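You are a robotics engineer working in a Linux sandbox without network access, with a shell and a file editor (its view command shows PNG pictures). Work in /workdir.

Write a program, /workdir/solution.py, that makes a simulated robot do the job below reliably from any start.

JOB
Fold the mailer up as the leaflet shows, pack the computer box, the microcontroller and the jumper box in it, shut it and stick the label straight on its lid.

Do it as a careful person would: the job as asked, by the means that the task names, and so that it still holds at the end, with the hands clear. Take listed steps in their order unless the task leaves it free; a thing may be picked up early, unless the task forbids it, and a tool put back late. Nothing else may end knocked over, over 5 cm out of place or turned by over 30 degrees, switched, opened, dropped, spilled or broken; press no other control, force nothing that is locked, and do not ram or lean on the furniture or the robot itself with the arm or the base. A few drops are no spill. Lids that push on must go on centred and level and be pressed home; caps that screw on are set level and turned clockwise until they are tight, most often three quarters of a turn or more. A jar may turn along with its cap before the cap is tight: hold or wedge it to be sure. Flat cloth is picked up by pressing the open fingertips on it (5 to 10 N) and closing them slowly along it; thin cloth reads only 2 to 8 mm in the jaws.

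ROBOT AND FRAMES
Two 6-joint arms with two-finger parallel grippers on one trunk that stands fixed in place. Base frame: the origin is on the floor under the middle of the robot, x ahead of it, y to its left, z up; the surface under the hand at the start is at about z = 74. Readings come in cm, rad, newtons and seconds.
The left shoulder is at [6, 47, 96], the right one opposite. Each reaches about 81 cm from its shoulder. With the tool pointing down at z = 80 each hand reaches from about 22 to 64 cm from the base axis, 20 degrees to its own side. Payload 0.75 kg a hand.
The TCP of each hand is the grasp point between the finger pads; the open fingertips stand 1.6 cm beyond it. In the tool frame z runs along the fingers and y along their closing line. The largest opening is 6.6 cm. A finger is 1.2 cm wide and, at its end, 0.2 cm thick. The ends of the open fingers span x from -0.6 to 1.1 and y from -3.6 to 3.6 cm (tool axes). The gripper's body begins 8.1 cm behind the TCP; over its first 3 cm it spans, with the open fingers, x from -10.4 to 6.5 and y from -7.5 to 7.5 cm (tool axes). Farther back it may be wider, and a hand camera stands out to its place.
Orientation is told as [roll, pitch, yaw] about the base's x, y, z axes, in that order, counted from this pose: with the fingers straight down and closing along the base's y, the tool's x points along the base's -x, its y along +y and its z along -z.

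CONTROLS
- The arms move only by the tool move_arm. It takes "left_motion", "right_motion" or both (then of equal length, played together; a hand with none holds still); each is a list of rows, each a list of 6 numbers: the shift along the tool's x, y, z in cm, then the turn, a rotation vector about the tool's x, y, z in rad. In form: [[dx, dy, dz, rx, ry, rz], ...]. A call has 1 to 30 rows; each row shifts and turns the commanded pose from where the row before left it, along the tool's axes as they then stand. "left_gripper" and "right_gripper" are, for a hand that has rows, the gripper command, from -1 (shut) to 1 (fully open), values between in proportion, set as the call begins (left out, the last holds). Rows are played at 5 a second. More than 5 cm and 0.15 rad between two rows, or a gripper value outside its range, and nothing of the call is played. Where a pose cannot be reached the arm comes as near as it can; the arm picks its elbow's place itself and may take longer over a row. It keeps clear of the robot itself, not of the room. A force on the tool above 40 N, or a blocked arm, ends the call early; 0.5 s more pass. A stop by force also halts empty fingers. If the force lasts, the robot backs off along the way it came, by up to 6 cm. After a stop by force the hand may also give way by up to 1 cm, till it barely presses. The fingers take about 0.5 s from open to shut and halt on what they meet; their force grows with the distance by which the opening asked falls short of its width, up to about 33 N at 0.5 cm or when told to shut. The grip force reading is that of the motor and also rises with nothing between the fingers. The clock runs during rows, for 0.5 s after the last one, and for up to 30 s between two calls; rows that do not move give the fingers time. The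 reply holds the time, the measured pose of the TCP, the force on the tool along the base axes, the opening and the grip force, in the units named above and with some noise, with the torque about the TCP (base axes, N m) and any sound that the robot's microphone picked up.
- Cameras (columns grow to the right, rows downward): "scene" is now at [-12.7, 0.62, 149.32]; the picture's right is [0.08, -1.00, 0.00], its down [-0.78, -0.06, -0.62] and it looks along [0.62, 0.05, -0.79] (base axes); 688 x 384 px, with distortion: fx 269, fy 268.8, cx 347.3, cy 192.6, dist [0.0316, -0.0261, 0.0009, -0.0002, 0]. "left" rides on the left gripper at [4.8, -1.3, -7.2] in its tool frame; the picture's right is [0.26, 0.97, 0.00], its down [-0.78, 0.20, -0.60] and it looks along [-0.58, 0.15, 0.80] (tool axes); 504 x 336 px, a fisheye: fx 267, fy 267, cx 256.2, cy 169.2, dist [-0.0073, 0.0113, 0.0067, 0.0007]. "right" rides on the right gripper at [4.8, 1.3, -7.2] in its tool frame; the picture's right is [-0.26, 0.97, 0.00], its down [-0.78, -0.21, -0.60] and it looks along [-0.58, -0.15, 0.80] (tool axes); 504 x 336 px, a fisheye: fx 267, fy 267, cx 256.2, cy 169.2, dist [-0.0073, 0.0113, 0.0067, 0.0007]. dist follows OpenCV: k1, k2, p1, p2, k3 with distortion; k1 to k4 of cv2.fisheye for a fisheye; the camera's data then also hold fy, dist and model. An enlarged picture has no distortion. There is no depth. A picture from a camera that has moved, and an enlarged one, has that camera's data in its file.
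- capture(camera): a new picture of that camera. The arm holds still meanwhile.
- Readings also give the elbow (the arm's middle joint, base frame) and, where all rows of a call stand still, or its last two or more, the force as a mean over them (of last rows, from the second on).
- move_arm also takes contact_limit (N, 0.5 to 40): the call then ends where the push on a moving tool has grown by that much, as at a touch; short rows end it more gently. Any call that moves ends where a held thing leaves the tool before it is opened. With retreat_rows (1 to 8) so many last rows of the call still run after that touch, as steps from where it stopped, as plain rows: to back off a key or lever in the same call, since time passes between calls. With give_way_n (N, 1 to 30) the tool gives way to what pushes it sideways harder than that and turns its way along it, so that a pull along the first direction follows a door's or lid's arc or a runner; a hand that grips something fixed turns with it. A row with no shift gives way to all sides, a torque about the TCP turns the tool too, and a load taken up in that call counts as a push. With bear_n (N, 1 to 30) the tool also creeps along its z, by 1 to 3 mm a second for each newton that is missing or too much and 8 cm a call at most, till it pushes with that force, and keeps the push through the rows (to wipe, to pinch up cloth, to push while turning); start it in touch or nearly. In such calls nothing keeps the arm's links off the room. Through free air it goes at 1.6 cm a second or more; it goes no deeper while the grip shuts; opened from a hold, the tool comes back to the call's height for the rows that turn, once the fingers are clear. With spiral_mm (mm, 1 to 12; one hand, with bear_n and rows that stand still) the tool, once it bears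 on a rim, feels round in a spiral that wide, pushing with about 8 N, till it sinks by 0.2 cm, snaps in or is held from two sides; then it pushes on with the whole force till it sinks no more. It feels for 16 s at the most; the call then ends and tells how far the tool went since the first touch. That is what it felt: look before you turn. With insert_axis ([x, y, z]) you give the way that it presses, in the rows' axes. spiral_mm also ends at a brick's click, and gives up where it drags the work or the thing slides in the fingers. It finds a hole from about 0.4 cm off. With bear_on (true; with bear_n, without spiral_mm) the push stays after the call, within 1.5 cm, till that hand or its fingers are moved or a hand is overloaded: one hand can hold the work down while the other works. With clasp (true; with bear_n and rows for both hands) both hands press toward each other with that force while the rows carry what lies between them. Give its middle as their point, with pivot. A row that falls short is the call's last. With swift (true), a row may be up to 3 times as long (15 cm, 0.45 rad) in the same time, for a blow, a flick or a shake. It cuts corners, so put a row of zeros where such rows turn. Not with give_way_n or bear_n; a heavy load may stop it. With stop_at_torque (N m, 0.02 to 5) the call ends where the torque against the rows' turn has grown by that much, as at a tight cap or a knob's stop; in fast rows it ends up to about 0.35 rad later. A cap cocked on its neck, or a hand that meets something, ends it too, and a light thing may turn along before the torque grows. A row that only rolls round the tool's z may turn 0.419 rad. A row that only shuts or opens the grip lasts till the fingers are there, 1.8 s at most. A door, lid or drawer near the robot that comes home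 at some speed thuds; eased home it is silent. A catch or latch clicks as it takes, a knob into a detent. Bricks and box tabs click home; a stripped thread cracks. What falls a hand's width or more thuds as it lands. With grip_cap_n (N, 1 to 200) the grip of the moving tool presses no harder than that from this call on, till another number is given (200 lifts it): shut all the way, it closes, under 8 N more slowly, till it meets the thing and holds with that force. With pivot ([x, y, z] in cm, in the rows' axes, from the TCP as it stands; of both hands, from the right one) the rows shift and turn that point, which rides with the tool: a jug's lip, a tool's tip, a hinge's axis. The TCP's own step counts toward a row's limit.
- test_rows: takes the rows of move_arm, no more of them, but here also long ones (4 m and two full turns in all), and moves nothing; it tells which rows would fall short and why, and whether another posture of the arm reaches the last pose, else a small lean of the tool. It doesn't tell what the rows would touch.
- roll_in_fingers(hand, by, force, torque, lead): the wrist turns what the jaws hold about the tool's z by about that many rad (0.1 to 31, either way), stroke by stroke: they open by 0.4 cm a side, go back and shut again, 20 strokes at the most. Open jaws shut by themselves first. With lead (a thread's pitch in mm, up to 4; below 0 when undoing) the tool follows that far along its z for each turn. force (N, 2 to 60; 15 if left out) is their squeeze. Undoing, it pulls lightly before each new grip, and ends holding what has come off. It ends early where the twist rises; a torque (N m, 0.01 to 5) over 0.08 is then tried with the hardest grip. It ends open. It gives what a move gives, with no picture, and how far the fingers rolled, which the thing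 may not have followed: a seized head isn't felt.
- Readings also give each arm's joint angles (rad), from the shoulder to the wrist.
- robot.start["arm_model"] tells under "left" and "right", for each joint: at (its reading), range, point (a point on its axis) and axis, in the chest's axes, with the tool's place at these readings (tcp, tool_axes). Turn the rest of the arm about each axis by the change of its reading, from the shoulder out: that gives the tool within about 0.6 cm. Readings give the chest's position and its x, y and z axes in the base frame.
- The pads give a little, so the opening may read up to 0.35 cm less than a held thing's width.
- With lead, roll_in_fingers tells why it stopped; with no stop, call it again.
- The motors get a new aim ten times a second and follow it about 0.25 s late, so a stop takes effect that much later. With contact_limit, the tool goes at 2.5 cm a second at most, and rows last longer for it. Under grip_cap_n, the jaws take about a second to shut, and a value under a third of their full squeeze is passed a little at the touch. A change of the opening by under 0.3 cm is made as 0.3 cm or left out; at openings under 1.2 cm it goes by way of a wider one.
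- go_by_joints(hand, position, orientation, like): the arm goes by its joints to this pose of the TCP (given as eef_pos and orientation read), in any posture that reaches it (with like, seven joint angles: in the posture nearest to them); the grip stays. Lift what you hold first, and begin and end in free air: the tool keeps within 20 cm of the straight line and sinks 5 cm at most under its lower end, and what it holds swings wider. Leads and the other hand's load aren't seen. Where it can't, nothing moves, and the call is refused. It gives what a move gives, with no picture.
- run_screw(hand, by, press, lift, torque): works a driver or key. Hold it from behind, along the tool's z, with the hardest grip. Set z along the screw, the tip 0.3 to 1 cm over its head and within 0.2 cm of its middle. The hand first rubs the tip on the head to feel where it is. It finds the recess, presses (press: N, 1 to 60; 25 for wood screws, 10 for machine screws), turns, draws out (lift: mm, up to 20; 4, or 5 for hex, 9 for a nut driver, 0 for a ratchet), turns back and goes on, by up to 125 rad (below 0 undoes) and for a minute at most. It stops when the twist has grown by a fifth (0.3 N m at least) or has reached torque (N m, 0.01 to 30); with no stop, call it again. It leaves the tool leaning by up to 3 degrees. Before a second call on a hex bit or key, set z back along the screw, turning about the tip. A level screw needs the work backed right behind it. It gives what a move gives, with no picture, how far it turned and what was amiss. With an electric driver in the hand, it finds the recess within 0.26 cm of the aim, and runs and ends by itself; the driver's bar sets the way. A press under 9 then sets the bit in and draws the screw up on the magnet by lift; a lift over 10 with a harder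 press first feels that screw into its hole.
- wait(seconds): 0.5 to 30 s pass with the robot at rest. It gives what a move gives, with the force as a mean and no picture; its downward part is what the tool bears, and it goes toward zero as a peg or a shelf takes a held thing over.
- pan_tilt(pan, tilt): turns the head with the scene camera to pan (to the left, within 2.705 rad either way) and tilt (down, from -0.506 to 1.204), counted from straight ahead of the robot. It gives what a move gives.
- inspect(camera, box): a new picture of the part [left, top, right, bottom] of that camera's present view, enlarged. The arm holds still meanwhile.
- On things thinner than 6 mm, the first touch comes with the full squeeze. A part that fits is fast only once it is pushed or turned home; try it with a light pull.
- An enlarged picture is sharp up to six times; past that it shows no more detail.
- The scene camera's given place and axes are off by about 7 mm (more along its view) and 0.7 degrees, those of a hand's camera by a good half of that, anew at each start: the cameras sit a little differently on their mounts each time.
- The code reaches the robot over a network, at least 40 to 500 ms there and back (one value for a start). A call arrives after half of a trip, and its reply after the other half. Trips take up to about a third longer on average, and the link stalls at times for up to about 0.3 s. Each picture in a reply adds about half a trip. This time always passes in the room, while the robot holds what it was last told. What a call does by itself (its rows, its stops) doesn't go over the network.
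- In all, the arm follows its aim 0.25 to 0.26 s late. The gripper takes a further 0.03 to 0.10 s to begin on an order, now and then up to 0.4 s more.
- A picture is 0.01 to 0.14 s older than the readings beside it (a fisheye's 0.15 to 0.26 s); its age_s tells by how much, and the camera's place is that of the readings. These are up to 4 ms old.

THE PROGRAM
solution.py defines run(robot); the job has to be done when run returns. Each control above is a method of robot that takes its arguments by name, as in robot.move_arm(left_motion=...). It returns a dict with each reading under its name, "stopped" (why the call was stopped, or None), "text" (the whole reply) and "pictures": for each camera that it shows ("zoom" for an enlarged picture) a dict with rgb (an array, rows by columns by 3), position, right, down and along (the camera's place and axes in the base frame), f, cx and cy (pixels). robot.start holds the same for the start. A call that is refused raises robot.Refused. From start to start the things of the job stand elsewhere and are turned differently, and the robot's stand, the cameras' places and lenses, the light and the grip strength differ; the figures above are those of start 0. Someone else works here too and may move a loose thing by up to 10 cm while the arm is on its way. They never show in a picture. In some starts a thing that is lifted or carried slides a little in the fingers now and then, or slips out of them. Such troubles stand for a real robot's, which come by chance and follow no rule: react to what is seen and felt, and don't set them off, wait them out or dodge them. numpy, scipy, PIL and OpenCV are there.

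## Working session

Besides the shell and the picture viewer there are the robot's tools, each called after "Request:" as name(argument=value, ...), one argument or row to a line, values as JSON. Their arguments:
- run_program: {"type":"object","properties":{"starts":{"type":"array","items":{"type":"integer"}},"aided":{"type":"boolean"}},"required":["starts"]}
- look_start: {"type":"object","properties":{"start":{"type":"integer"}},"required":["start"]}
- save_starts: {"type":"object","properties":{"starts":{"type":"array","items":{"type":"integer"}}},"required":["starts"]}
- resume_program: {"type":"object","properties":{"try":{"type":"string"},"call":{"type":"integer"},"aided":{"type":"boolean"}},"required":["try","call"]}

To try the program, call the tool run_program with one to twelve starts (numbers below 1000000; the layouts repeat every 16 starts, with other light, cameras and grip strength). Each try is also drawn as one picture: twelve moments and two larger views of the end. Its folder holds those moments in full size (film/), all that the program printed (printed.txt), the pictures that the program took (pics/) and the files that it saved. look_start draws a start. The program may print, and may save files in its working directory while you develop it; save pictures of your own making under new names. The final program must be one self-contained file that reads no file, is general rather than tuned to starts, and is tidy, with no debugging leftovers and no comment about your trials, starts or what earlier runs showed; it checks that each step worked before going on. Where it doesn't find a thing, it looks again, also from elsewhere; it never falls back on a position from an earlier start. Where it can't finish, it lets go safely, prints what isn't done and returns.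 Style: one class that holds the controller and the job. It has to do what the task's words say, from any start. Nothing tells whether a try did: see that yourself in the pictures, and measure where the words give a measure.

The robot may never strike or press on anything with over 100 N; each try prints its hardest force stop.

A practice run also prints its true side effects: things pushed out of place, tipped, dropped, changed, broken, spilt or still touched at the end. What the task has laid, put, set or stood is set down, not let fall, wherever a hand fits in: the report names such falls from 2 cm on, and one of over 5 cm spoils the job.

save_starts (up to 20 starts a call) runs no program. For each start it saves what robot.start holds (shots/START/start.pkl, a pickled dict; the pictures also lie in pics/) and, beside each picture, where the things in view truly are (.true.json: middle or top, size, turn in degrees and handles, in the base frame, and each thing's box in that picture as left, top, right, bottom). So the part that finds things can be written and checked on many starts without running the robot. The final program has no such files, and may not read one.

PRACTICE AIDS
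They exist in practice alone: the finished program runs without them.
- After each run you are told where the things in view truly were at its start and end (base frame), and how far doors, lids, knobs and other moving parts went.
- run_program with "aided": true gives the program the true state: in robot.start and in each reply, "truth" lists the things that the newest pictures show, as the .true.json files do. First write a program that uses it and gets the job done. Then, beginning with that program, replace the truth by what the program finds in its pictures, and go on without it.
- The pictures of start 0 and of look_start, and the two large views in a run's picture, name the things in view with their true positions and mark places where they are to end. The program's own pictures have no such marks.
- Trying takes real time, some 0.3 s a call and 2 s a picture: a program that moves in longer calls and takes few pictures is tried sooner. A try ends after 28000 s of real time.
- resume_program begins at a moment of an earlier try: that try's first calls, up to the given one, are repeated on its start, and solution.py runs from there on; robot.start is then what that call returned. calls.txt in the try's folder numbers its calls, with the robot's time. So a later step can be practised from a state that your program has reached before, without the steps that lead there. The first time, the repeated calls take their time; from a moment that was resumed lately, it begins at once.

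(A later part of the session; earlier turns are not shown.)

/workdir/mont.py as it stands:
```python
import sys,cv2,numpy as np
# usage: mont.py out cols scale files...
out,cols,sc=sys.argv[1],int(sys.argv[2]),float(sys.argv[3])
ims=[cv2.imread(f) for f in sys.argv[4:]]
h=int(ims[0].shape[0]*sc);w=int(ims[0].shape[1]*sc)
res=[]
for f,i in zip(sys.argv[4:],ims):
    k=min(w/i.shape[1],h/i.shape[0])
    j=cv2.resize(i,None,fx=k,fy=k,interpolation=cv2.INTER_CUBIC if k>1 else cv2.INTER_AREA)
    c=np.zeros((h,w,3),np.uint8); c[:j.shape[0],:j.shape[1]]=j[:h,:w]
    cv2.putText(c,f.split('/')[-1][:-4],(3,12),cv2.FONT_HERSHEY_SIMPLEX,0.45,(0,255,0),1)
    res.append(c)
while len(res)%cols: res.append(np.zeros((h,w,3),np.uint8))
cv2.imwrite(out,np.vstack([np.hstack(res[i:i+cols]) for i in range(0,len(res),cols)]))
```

```bash
cd /workdir && ls && cat src/a_head.py && cat src/b_arm.py
```

```text
an1.py
an2.py
an3.py
an4.py
an5.py
an6.py
an7.py
an8.py
an9.py
build.py
chk.py
dev.py
exp.py
lib0.py
load.py
log.txt
lr.sh
mont.py
off1.py
pics
runs
shots
solution.py
src
start0
t1.py
t2.py
t3.py
tmp
top.py
vis0.py
"""Fold a mailer, pack three boxes in it, shut it and label it.

Lengths are in cm, angles in degrees unless they are joint angles. The mailer's frame has its origin on the table under
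the middle of the base, x toward the lid and y to the left. A hand is named by its side: +1 is left, -1 is right.
"""
import cv2
import numpy as np
from scipy.ndimage import map_coordinates
from scipy.optimize import least_squares
from scipy.spatial.transform import Rotation

LEFT, RIGHT = 1, -1
BACK, FRONT = 1, -1
NAME = {LEFT: 'left', RIGHT: 'right'}
TABLE = 74.0
JOINTS = [0, 1, 3, 4, 5, 6]
DOWN = np.diag([-1.0, 1.0, -1.0])
TIP = np.array([0.25, 0.0, 1.6])
STIFFNESS = np.array([80.0, 190, 260, 130, 100, 50])

CARD = 0.3
HALF_OUTLINE = [(-11.97, 1.6), (-11.97, 8.5), (-11.65, 8.5), (-11.65, 11.4), (-10.3, 13.65), (-5.85, 13.65), (-5.6, 13.7),
                (-5.6, 15.8), (-5.35, 15.8), (-5.2, 21.95), (-3.9, 21.95), (-3.9, 22.2), (-2.1, 22.2), (-2.1, 21.95),
                (2.1, 21.95), (2.1, 22.2), (3.9, 22.2), (3.9, 21.95), (5.2, 21.95), (5.35, 15.8), (5.6, 15.8), (5.6, 13.7),
                (5.85, 13.65), (10.3, 13.65), (11.65, 11.4), (11.65, 8.5), (11.97, 8.5), (12.2, 7.64), (12.8, 9.7),
                (14.6, 11.7), (17.0, 13.0), (20.2, 13.0), (22.8, 7.64), (23.0, 7.2), (27.5, 7.2), (28.6, 6.0), (28.6, 0.0)]
OUTLINE = np.array(HALF_OUTLINE + [(x, -y) for x, y in HALF_OUTLINE[::-1]])


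def panel_tree():
    """For each panel of the blank: its parent, a point on its crease, the axis it folds about and its corners when flat."""
    def span(x0, x1, y0, y1):
        return [(x0, y0), (x1, y0), (x1, y1), (x0, y1)]

    tree = {'base': (None, (0, 0), (0, 0), span(-5.67, 5.67, -8.83, 8.83))}
    for end in (BACK, FRONT):
        tree['wall', end] = 'base', (5.67 * end, 0), (0, -end), span(5.67 * end, 11.97 * end, -8.5, 8.5)
    tree['lid'] = ('wall', BACK), (11.97, 0), (0, -1), span(11.97, 23.0, -7.64, 7.64)
    tree['tuck'] = 'lid', (23.0, 0), (0, -1), [(23.0, -7.2), (27.5, -7.2), (28.6, -6.0), (28.6, 6.0), (27.5, 7.2), (23.0, 7.2)]
    for h in NAME:
        for end in (BACK, FRONT):
            ear = [(5.85, 8.5), (11.65, 8.5), (11.65, 11.4), (10.3, 13.65), (5.85, 13.65)]
            tree['ear', end, h] = ('wall', end), (0, 8.5 * h), (h, 0), [(x * end, y * h) for x, y in ear]
        tree['outer', h] = 'base', (0, 8.83 * h), (h, 0), span(-5.6, 5.6, 8.83 * h, 15.13 * h)
        tree['top', h] = ('outer', h), (0, 15.13 * h), (h, 0), span(-5.6, 5.6, 15.13 * h, 15.83 * h)
        tree['inner', h] = ('top', h), (0, 15.83 * h), (h, 0), span(-5.3, 5.3, 15.83 * h, 21.95 * h)
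        wing = [(12.2, 7.64), (22.8, 7.64), (20.2, 13.0), (17.0, 13.0), (14.6, 11.7), (12.8, 9.7)]
        tree['wing', h] = 'lid', (0, 7.64 * h), (h, 0), [(x, y * h) for x, y in wing]
    return tree


PANELS = panel_tree()


def vec(*values):
    return np.array(values, float)


def unit(v):
    return np.asarray(v, float) / np.linalg.norm(v)


def rot(v):
    return cv2.Rodrigues(np.asarray(v, float))[0]


def rotvec(R):
    return cv2.Rodrigues(np.asarray(R, float))[0].ravel() if np.trace(R) > -0.9 else Rotation.from_matrix(R).as_rotvec()


def about(axis, degrees):
    return rot(np.eye(3)['xyz'.index(axis)] * np.radians(degrees))


def sind(degrees):
    return np.sin(np.radians(degrees))


def cosd(degrees):
    return np.cos(np.radians(degrees))


def lean(azimuth, tilt, roll=0):
    """Tool axes with the fingers leaning toward an azimuth. At roll 0 they close level, the camera on the lower side."""
    return about('z', azimuth) @ about('y', -tilt) @ DOWN @ about('z', roll)


def folded(panel, points, angles):
    """Where points of a panel, given as on the flat blank with their height over it, lie when the creases have these angles."""
    points = np.array(points, float)
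    while panel != 'base':
        parent, hinge, axis, _ = PANELS[panel]
        hinge = vec(*hinge, CARD / 2)
        points = (points - hinge) @ rot(vec(*axis, 0) * np.radians(angles.get(panel, 0))).T + hinge
        panel = parent
    return points


def project(cam, points):
    X = (np.atleast_2d(points) - cam['position']) @ cam['axes']
    if cam['fisheye']:
        r = np.hypot(X[:, 0], X[:, 1]) + 1e-9
        t = np.arctan2(r, X[:, 2])
        xy = X[:, :2] * (t * np.polyval([*cam['dist'][::-1], 1], t * t) / r)[:, None]
    else:
        k1, k2, p1, p2, k3 = cam['dist']
        x, y = (X[:, :2] / np.maximum(X[:, 2:], 1e-3)).T
        r = np.minimum(x * x + y * y, 3)
        g = 1 + r * (k1 + r * (k2 + r * k3))
        xy = np.c_[x * g + 2 * p1 * x * y + p2 * (r + 2 * x * x), y * g + p1 * (r + 2 * y * y) + 2 * p2 * x * y]
    return xy * cam['focus'] + cam['centre']


def shifted(cam, change, pivot=None):
    """The camera, turned about a pivot (itself by default) by change[3:] and shifted by change[:3]."""
    R = rot(change[3:6])
    pivot = cam['position'] if pivot is None else pivot
    return dict(cam, position=pivot + R @ (cam['position'] - pivot) + change[:3], axes=R @ cam['axes'])


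def sample(image, pixels):
    return map_coordinates(image, [pixels[..., 1], pixels[..., 0]], order=1, mode='nearest')


class Setback(Exception):
    """A step that did not work out."""


class MailerJob:
    def __init__(self, robot):
        self.robot = robot
        self.reading = dict(robot.start)
        self.chain = {h: self.read_chain(h) for h in NAME}
        self.offset = {h: np.zeros(6) for h in NAME}
        self.mount = {h: np.zeros(6) for h in NAME}
        self.scene_error = np.zeros(6)
        self.play = {h: np.zeros(6) for h in NAME}
        self.command, self.goal = {}, {}
        for h in NAME:
            self.resync(h)
        self.scene = None
        self.place = vec(0, 0, 0)

    # ---- arms ----

    def call(self, control, **arguments):
        reply = getattr(self.robot, control)(**arguments)
        self.reading.update(reply)
        return reply

    def read_chain(self, h):
        model, chest = self.reading['arm_model'][NAME[h]], vec(*self.reading['chest position'])
        u, _, w = np.linalg.svd(np.array(model['tool_axes']).T)
        return dict(at=np.array(model['at'])[JOINTS], range=np.array(model['range'])[JOINTS], tcp=model['tcp'] + chest,
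                    point=np.array(model['point'])[JOINTS] + chest, axis=[unit(model['axis'][j]) for j in JOINTS], R=u @ w)

    def forward(self, h, q):
        """TCP, tool axes, joint places and joint axes at these joint angles."""
        chain, R, t, places, axes = self.chain[h], np.eye(3), np.zeros(3), np.empty((6, 3)), np.empty((6, 3))
        for j in range(6):
            places[j], axes[j] = R @ chain['point'][j] + t, R @ chain['axis'][j]
            R = R @ rot(chain['axis'][j] * (q[j] - chain['at'][j]))
            t = places[j] - R @ chain['point'][j]
        return R @ chain['tcp'] + t, R @ chain['R'], places, axes

    def inverse(self, h, p, R, q):
        """The joint angles near q that bring the tool to a pose, or None."""
        low, high = (self.chain[h]['range'] + self.offset[h][:, None] + [0.04, -0.04]).T
        for _ in range(60):
            here, axes_here, places, axes = self.forward(h, q)
            miss = np.r_[p - here, 20 * rotvec(R @ axes_here.T)]
            if miss @ miss < 1e-4:
                break
            J = np.r_[np.cross(axes, here - places).T, 20 * axes.T]
            step = np.linalg.solve(J.T @ J + 0.3 * np.eye(6), J.T @ miss)
            q = np.clip(q + step * min(1, 0.4 / np.abs(step).max()), low, high)
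        return q if miss @ miss < 0.01 else None

    def posture(self, h, p, R, bend=1):
        """Joint angles for a pose, with the wrist bent the usual way (1) or the other (-1), or None."""
        chain = self.chain[h]
        wrist = p - 20 * R[:, 2] - chain['point'][1]
        if np.linalg.norm(wrist) > 59.5:
            return None
        q = vec(np.arctan2(-h * wrist[1], wrist[0]), 0.4, 1.6, 0, 1, 0)
        for _ in range(6):
            _, _, places, axes = self.forward(h, q)
            J = np.cross(axes[:3], places[4] - places[:3]).T
            q[:3] += np.clip(np.linalg.solve(J.T @ J + np.eye(3), J.T @ (p - 20 * R[:, 2] - places[4])), -0.5, 0.5)
        _, _, places, axes = self.forward(h, q)
        forearm = unit(places[4] - places[3])
        hinge = bend * np.cross(forearm, R[:, 2])
        q[3] = np.arctan2(np.cross(axes[4], hinge) @ axes[3], axes[4] @ hinge)
        q[4] = bend * np.arccos(np.clip(forearm @ R[:, 2], -1, 1))
        _, now, _, axes = self.forward(h, q)
        q[5] = rotvec(R @ now.T) @ axes[5]
        return self.inverse(h, p, R, q)

    def joints(self, h):
        return np.array(self.reading[NAME[h] + '_joint angles'])[JOINTS] + self.offset[h]

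    def pose(self, h):
        return self.forward(h, self.joints(h))[:2]

    def force(self, h):
        return vec(*self.reading[NAME[h] + '_contact_force'])

    def width(self, h):
        return self.reading[NAME[h] + '_grip_width']

    def resync(self, h):
        """Take the measured pose as the commanded one, as the robot does after a stop."""
        turn = Rotation.from_euler('xyz', self.reading[NAME[h] + '_orientation']).as_matrix()
        self.command[h] = vec(*self.reading[NAME[h] + '_eef_pos']), turn @ DOWN
        self.goal[h] = self.joints(h), np.zeros(3)

    def anchor(self, h):
        """With the hand at rest in free air, work back from where it is to what it has been commanded."""
        self.goal[h] = self.joints(h), np.zeros(3)
        self.command[h] = self.order(h, *self.goal[h])

    def order(self, h, q, push):
        """The pose to command so that the soft joints come to rest at q while the tool pushes with a force."""
        p, _, places, axes = self.forward(h, q)
        weight = np.zeros(6)
        for mass, middle, count in ((0.8, (places[1] + places[2]) / 2, 2), (0.85, (places[2] + places[4]) / 2, 3),
                                    (0.95, (places[4] + p) / 2, 6)):
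            weight[:count] += mass * 0.0981 * (np.cross(middle - places[:count], [0, 0, -1]) * axes[:count]).sum(1)
        sag = weight * vec(0, 2.45, 2.55, 2.5, 12, 0)
        friction = vec(5.5, 0, 0, 3.3, 3, 5.5) + np.abs(weight) * vec(0, 1.68, 2.25, 0, 0, 0)
        load = np.cross(axes, p - places) @ push / 100
        return self.forward(h, q - self.offset[h] + (friction * self.play[h] - sag) / 1000 + load / STIFFNESS)[:2]

    def way(self, point, R, push=(0, 0, 0), by=TIP):
        """A waypoint that brings the tool's point `by` to a point; point, axes and push are in the mailer's frame."""
        turn = about('z', self.place[2])
        return self.to_world(point) - turn @ R @ by, turn @ R, turn @ vec(*push), by

    def to_world(self, points, place=None):
        x, y, yaw = self.place if place is None else place
        return np.asarray(points, float) @ about('z', yaw).T + (x, y, TABLE)

    def to_mailer(self, points):
        return (np.asarray(points, float) - (*self.place[:2], TABLE)) @ about('z', self.place[2])

    def tip(self, h, by=TIP):
        p, R = self.pose(h)
        return self.to_mailer(p + R @ by)

    def move(self, ways, speed=12, turn=0.6, rest=0, **options):
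        """Lead the hands through their waypoints on straight lines; the hands keep step with each other."""
        ways = {h: w if isinstance(w, list) else [w] for h, w in ways.items()}
        paths = {h: [self.goal[h]] for h in ways}
        for i in range(max(map(len, ways.values()))):
            legs = {}
            for h, w in ways.items():
                (p, R, _, _), (goal, axes, push, by) = self.forward(h, paths[h][-1][0]), w[min(i, len(w) - 1)]
                legs[h] = p + R @ by, goal + axes @ by, R, rotvec(R.T @ axes), paths[h][-1][1], push, by
            count = max(max(np.linalg.norm(b - a) / speed, np.linalg.norm(swing) / turn, np.linalg.norm(g - f) / 25)
                        for a, b, _, swing, f, g, _ in legs.values())
            count = max(1, int(np.ceil(5 * count - 0.05)))
            for h, (a, b, R, swing, f, g, by) in legs.items():
                for t in np.arange(1, count + 1) / count:
                    axes = R @ rot(swing * t)
                    q = self.inverse(h, a + (b - a) * t - axes @ by, axes, paths[h][-1][0])
                    if q is None:
                        raise Setback(f'the {NAME[h]} hand cannot reach {(a + (b - a) * t).round(1)}')
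                    paths[h].append((q, f + (g - f) * t))
        return self.run_paths({h: path[1:] + path[-1:] * rest for h, path in paths.items()}, **options)

    def swing(self, targets, rest=0, **options):
        """Bring the hands to joint angles through free air, every joint at an even pace."""
        count = 1
        for h, q in targets.items():
            poses = [self.forward(h, a) for a in np.linspace(self.goal[h][0], q, 9)]
            for (p, R, _, _), (p2, R2, _, _) in zip(poses, poses[1:]):
                count = max(count, 8 * np.linalg.norm(p2 - p) / 4.2, 8 * np.linalg.norm(rotvec(R.T @ R2)) / 0.14)
        steps = {h: list(np.linspace(self.goal[h][0], q, int(np.ceil(count)) + 1)[1:]) + [q] * rest for h, q in targets.items()}
        return self.run_paths({h: [(q, np.zeros(3)) for q in path] for h, path in steps.items()}, **options)

    def lean_on(self, pushes):
        """Let hands that touch something stay where they are and push with these forces (in the mailer's frame)."""
        turn = about('z', self.place[2])
        return self.run_paths({h: [(self.joints(h), self.goal[h][1] * (1 - t) + t * turn @ push) for t in (0.35, 0.7, 1, 1)]
                               for h, push in pushes.items()})

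    def run_paths(self, paths, grip=None, **options):
        """Play lists of (joint angles, push) as rows. Returns whether they ran to their end."""
        for first in range(0, len(next(iter(paths.values()))), 30):
            arguments = {NAME[h] + '_gripper': float(np.clip(width / 3.3 - 1, -1, 1)) for h, width in (grip or {}).items()}
            for h, path in paths.items():
                rows, (p, R) = [], self.command[h]
                for q, push in path[first:first + 30]:
                    self.play[h] = np.clip(self.play[h] + (q - self.goal[h][0]) / 0.002, -1, 1)
                    self.goal[h] = q, push
                    target, axes = self.order(h, q, push)
                    shift, swing = R.T @ (target - p), rotvec(R.T @ axes)
                    shift *= min(1, 4.9 / (np.linalg.norm(shift) + 1e-9))
                    swing *= min(1, 0.148 / (np.linalg.norm(swing) + 1e-9))
                    rows.append([*map(float, shift), *map(float, swing)])
                    p, R = p + R @ shift, R @ rot(swing)
                arguments[NAME[h] + '_motion'], self.command[h] = rows, (p, R)
            reply = self.call('move_arm', **arguments, **options)
            if reply['stopped'] or 'out of reach' in reply['text']:
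                for h in NAME:
                    self.resync(h)
                return False
        return True

    def jump(self, h, p, R):
        """Go by the robot's own joint motion, which also makes the commanded pose exactly known."""
        orientation = Rotation.from_matrix(R @ DOWN).as_euler('xyz')
        self.call('go_by_joints', hand=NAME[h], position=[float(v) for v in p], orientation=[float(v) for v in orientation])
        self.resync(h)
        self.command[h] = p, R
```

```bash
cd /workdir && cat dev.py && cat exp.py && cat build.py && cat lr.sh
```

```text
import pickle, json, builtins
np.set_printoptions(precision=2, suppress=True, linewidth=200)
_LOG=open('log.txt','a')
def print(*a):
    _LOG.write(' '.join(str(x) for x in a)+'\n'); _LOG.flush()
class Dev(MailerJob):
    def __init__(s,robot,state=None):
        s.n=0; s.T={}; s.x={}
        if state is None: super().__init__(robot)
        else:
            s.__dict__.update(state); s.robot=robot; s.reading={**state['reading'],**robot.start}
        s.take(s.reading)
    def take(s,o):
        t=o.get('truth')
        if t:
            for a in (t['things'] if isinstance(t,dict) else t): s.T[a['name']]=dict(a,n=s.n)
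    def call(s,control,**k):
        o=super().call(control,**k); s.n+=1; s.take(o)
        if control=='move_arm':
            odd=[l for l in o['text'].split('\n') if not l.startswith(('time_s','left_','right_','chest','head','left joints allow','right joints allow','truth','stops so far'))]
            if odd: print('   NOTE',s.n,odd)
        return o
    def mark(s,tag=''):
        d={k:v for k,v in s.__dict__.items() if k!='robot'}
        d['reading']={k:v for k,v in s.reading.items() if k not in('pictures','truth')}
        if d['scene']: d['scene']={k:(np.zeros_like(v) if k=='rgb' else v) for k,v in d['scene'].items() if k not in('brown','light')}
        pickle.dump(d,open(f'state_{s.n}.pkl','wb')); print(f'== mark {s.n} {tag} t={s.reading["time_s"]}')
    def show(s,tag='',hands=(1,-1),by=TIP):
        t=f'[{s.n}] {tag} t={s.reading["time_s"]}'
        for h in hands:
            p,R=s.pose(h); t+=f' | {NAME[h][0]} tip{s.tip(h,by)} d{(p-s.forward(h,s.goal[h][0])[0]).round(2)} F{s.force(h).round(0)} w{s.width(h)}'
        if s.reading.get('stopped'): t+=' STOP '+str(s.reading['stopped'])
        print(t)
    def angles(s,tag=''):
        m=s.T.get('mailer')
        if m: print(f'   [{s.n}] {tag} mailer',m['centre'],m['yaw']+90,m.get('tilt'),{k[7:].replace('left ','L').replace('right ','R').replace(' wall',''):v['now'] for k,v in s.T.items() if 'now' in v and v['n']>=s.n and abs(v['now'])>0.6})
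    def look(s,p=(3,0,3),r=12,tag=''):
        v=s.scene_view(s.to_world(np.array(p)+np.array([(r,r,0),(-r,-r,0),(r,-r,0),(-r,r,0)])*[0.55,1,1])); s.angles(tag); return v
def goto(c,h,w,grip=None,**k):
    q=c.posture(h,w[0],w[1]); c.swing({h:q},grip=None if grip is None else {h:grip},**k)
def touch(c,h,x,y,R,by=TIP,z=0,F=5):
    c.move({h:[c.way((x,y,z+1),R,by=by),c.way((x,y,z-0.1),R,by=by),c.way((x,y,z-0.2),R,(0,0,-F),by)]},speed=5,rest=1)
    t=c.tip(h,by); print('   touch',h,t,c.force(h)); return t
UP=vec(0,0,1)
def pin(c,h,x,y,F=18,tilt=25):
    R=lean(90*-h,tilt,0)
    goto(c,h,c.way((x,y,4),R),grip=6.6)
    c.move({h:[c.way((x,y,1.2),R),c.way((x,y,0.45),R,-3*UP)]},speed=5,rest=1)
    c.lean_on({h:-F*UP}); c.show('pinned',(h,))
def prise(c,h,E,L,tilt=12,F=6,top=40,gap=0.9):
    n=vec(0,h,0); E=vec(*E,0); up=UP; by=vec(0.35,3.45*h,1.5); R=lean(-90*h,tilt,-90*h)
    goto(c,h,c.way(E+(gap+1)*n+3*up,R,by=by),grip=6.6)
    c.move({h:[c.way(E+gap*n+0.5*up,R,by=by),c.way(E+gap*n,R,(0,0,-4),by)]},speed=4,rest=1)
    z=c.tip(h,by)[2]
    W=lambda d,a,F=0,Fz=0: c.way(E-L*n+(L+d)*(cosd(a)*n+sind(a)*up)+z*up,R,-F*(cosd(a)*n+sind(a)*up)-Fz*up,by)
    c.move({h:[W(0,0,F,f) for f in (6,5,4,3,2,1,0)]+[W(0,t,F) for t in np.linspace(0,top,11)[1:]]},speed=3,rest=1)
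    print('prised',z,c.tip(h,by),c.force(h)); c.look((E[0],12*h,2),12)
    c.move({h:[W(2,top)]},speed=6,rest=1); c.look((E[0],12*h,2),12)
    return z
def truth_place(c,p=(3,0,3),r=20,tag=''):
    c.look(p,r,tag); m=c.T['mailer']; c.place=vec(*m['centre'][:2],m['yaw']+90)
def Rw(f,h,psi,e,a): return about('y',-f*psi)@about('x',h*e)@about('z',-f*h*a)@lean(-90*h,90,-90*h)
def wallpt(f,w,r,y,d=0.15): return vec(f*(5.67+r*cosd(w)+d*sind(w)),y,0.15+r*sind(w)-d*cosd(w))
def prise2(c,h,x,edge,L,top=55,F=6):
    n=vec(0,h,0); E=vec(x,edge*h,0); by=vec(0.35,3.45*h,1.5); R=lean(-90*h,14,-90*h)
    c.move({h:[c.way(E+0.8*n+0.5*UP,R,by=by),c.way(E+0.8*n,R,(0,0,-3),by)]},speed=5,rest=1)
    z=c.tip(h,by)[2]; c.show('land',(h,),by)
    W=lambda d,a,F=0,Fz=0: c.way(E-L*n+(L+d)*(cosd(a)*n+sind(a)*UP)+z*UP,R,-F*(cosd(a)*n+sind(a)*UP)-Fz*UP,by)
    c.move({h:[W(0,0,F,f) for f in (4,3,2.5,2,1.5,1,1)]},speed=4); c.show('edge',(h,),by)
    c.move({h:[W(0,t,F) for t in np.linspace(0,top,17)]},speed=5); c.show('top',(h,),by)
    c.move({h:[W(0,top),W(2,top)]},speed=10)
    return z
def drag(c,target,F=5):
    W=lambda h,z,f=0: c.way((0,7*h,z),lean(-90*h,30,0),(0,0,-f))
    c.swing({h:c.posture(h,*W(h,4)[:2]) for h in NAME},grip={1:3,-1:3})
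    c.move({h:[W(h,1.2),W(h,0.5,3),W(h,0.5,F)] for h in NAME},speed=5,rest=1); c.show('press')
    a=c.place.copy(); ways={1:[],-1:[]}
    for t in np.linspace(0,1,6)[1:]:
        c.place=a+(vec(*target)-a)*t
        for h in NAME: ways[h].append(W(h,0.5,F))
    c.move(ways,speed=4,rest=2); c.show('dragged')
    c.move({h:W(h,4) for h in NAME}); truth_place(c,tag='drag')
def pin2(c,h,x,y,F=16,tilt=25,width=5):
    R=lean(90*-h,tilt,0)
    goto(c,h,c.way((x,y,4),R),grip=width)
    c.move({h:[c.way((x,y,1.2),R),c.way((x,y,0.35+0.5*sind(tilt)),R,-3*UP)]},speed=5,rest=1)
    c.lean_on({h:-F*UP}); c.show('pinned',(h,))
KEYS={1:[(0,0,42,0),(60,25,15,15),(90,50,0,30),(115,70,-15,30),(140,90,-25,30)],-1:[(0,0,45,-13),(60,35,30,15),(90,55,15,35),(140,65,0,42)]}
def RW(f,h,w):
    K=np.array(KEYS[f],float); return Rw(f,h,*[np.interp(w,K[:,0],K[:,i]) for i in (1,2,3)])
def keyed(K,w):
    K=np.array(K,float); return [np.interp(w,K[:,0],K[:,i]) for i in range(1,K.shape[1])]
def stage1(c,f,h,top=78,hook=None):
    by=vec(0.35,3.45*h,1.5)
    for _ in range(3):
        goto(c,h,c.way((f*8.3,15.2*h,3),lean(-90*h,14,-90*h),by=by),grip=6.6)
        z=prise2(c,h,f*8.3,13.65,5.15,F=7); truth_place(c,tag='prised')
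        if c.T['mailer %s %s ear'%(NAME[h],'back' if f>0 else 'front')]['now']>14: break
    K={1:[(0,48,0),(30,42,10),(55,34,20),(80,26,26)],-1:[(0,48,-15),(30,48,5),(55,36,28),(80,24,40)]}[f]
    R=Rw(f,h,0,*keyed(K,0)); B=lambda wd: vec(0.35,h*wd/2,1.5)
    W=lambda y,zz,wd=4.4: c.way((f*10.1,y*h,z+zz),R,by=B(wd))
    c.move({h:[W(15.2,3.5)]},speed=12,grip={h:4.4})
    c.move({h:[W(14.6,0.75),W(12,0.75),W(9.9,0.8)]},speed=5); c.show('in',(h,),B(4.4))
    c.move({h:[W(9.7,1.0,2.2)]},speed=4,grip={h:2.2})
    def A(w,wd=0,F=1):
        e,a=keyed(K,w)
        return c.way(folded(('ear',f,h),(f*10.1,9.9*h,0.15),{('wall',f):w,('ear',f,h):e})+z*UP,Rw(f,h,w,e,a),F*np.interp(w,[0,20,80],[0,2,3.5])*vec(-f*sind(w),0,cosd(w)),B(wd))
    c.move({h:[A(0)]},speed=2,rest=2,grip={h:0},grip_cap_n=14); c.show('pinch',(h,),B(0)); c.look((3*f,0,4),20)
    c.move({h:[A(w) for w in np.linspace(0,top,9)[1:]]},speed=4,rest=1); c.show('top',(h,),B(0)); c.look((3*f,0,4),20)
    if hook: return hook(A)
    c.move({h:[A(w,0,0) for w in (65,52,40)]},speed=6)
    c.move({h:[A(40,0,0)]},grip={h:3},rest=1,grip_cap_n=200)
    p,R,_,_=A(40,0,0); c.move({h:[(p-6*R[:,2],R,vec(0,0,0),TIP)]},speed=10); truth_place(c,tag='done')
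    return z
def stage2(c,f,h,z=0,top=138):
    by=vec(0.35,3.45*h,1.5)
    K={1:[(26,25,28,12),(60,35,18,18),(90,50,0,30),(115,70,-12,28),(140,85,-18,28)],-1:[(26,15,32,0),(60,40,22,20),(90,55,10,38),(140,62,0,42)]}[f]
    def A(w,y=7.2,F=1):
        return c.way(wallpt(f,w,4.9,y*h,0.3)+z*UP,Rw(f,h,*keyed(K,w)),F*np.interp(w,[40,80,140],[0,3.5,6])*vec(-f*sind(w),0,cosd(w)),by)
    goto(c,h,c.way(wallpt(f,26,4.9,16.5*h)+3*UP,Rw(f,h,*keyed(K,26)),by=by),grip=6.6)
    c.move({h:[A(26,15),A(26)]},speed=6); c.show('in',(h,),by); c.look((0,0,4),20)
    for ws in ((35,45,55,65),(75,85,95),(105,115,127,top)):
        c.move({h:[A(w) for w in ws]},speed=4,rest=1); c.show(f'w{ws[-1]}',(h,),by); c.look((0,0,4),20)
    c.call('wait',seconds=10); c.look((0,0,4),20)
    c.move({h:[A(w,F=0) for w in (125,110,95,80,62)]+[A(62,16,0)]},speed=7); truth_place(c,tag='done')
def run(robot):
    c=Dev(robot,STATE); h=1; f=-1
    c.move({h:c.way((0,20*h,9),lean(-90*h,30,-90*h))})
    def hook(A):
        c.mark()
        for t,r in ((10,40),(30,44),(60,48),(120,52)):
            for _ in range(max(1,t//30)): c.call('wait',seconds=min(t,30))
            c.look((-5,0,4),16,'held')
            c.move({h:[A(w,0,0) for w in (65,r)]},speed=6)
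            c.move({h:[A(r,0,0)]},grip={h:4},rest=3); c.look((-5,0,4),16,f'rest after {t}')
            c.move({h:[A(r,0,0)]},grip={h:0},rest=4)
            c.move({h:[A(w) for w in (60,70,78)]},speed=4,rest=1)
        c.look((0,0,4),24)
    stage1(c,f,h,hook=hook)
import sys,glob,base64,zlib
src=''.join(open(f).read() for f in sorted(glob.glob('src/[a-y]_*.py')))
if sys.argv[1:2]==['final']:
    open('solution.py','w').write(src+open('src/z_run.py').read()); sys.exit()
st='None'
if len(sys.argv)>2:
    b=base64.b64encode(zlib.compress(open(f'runs/{sys.argv[1]}/state_{sys.argv[2]}.pkl','rb').read())).decode()
    st=f'pickle.loads(__import__("zlib").decompress(__import__("base64").b64decode("{b}")))'
s=src+open('dev.py').read()+'\nSTATE='+st+'\n'+open('exp.py').read()
compile(s,'solution.py','exec'); open('solution.py','w').write(s)
#!/bin/bash
# show log of the newest run, montage of its own pictures
d=$(ls -d /workdir/runs/* | sort -V | tail -1); echo $d; cat $d/log.txt | cut -c1-330; tail -5 $d/printed.txt | cut -c1-300
fs=$(ls $d/pics/*.png | grep -v '/000_' | grep -E "${1:-zoom}" | tail -${3:-12})
[ -n "$fs" ] && python3 /workdir/mont.py /workdir/tmp/b.png ${2:-3} ${4:-0.7} $fs
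```

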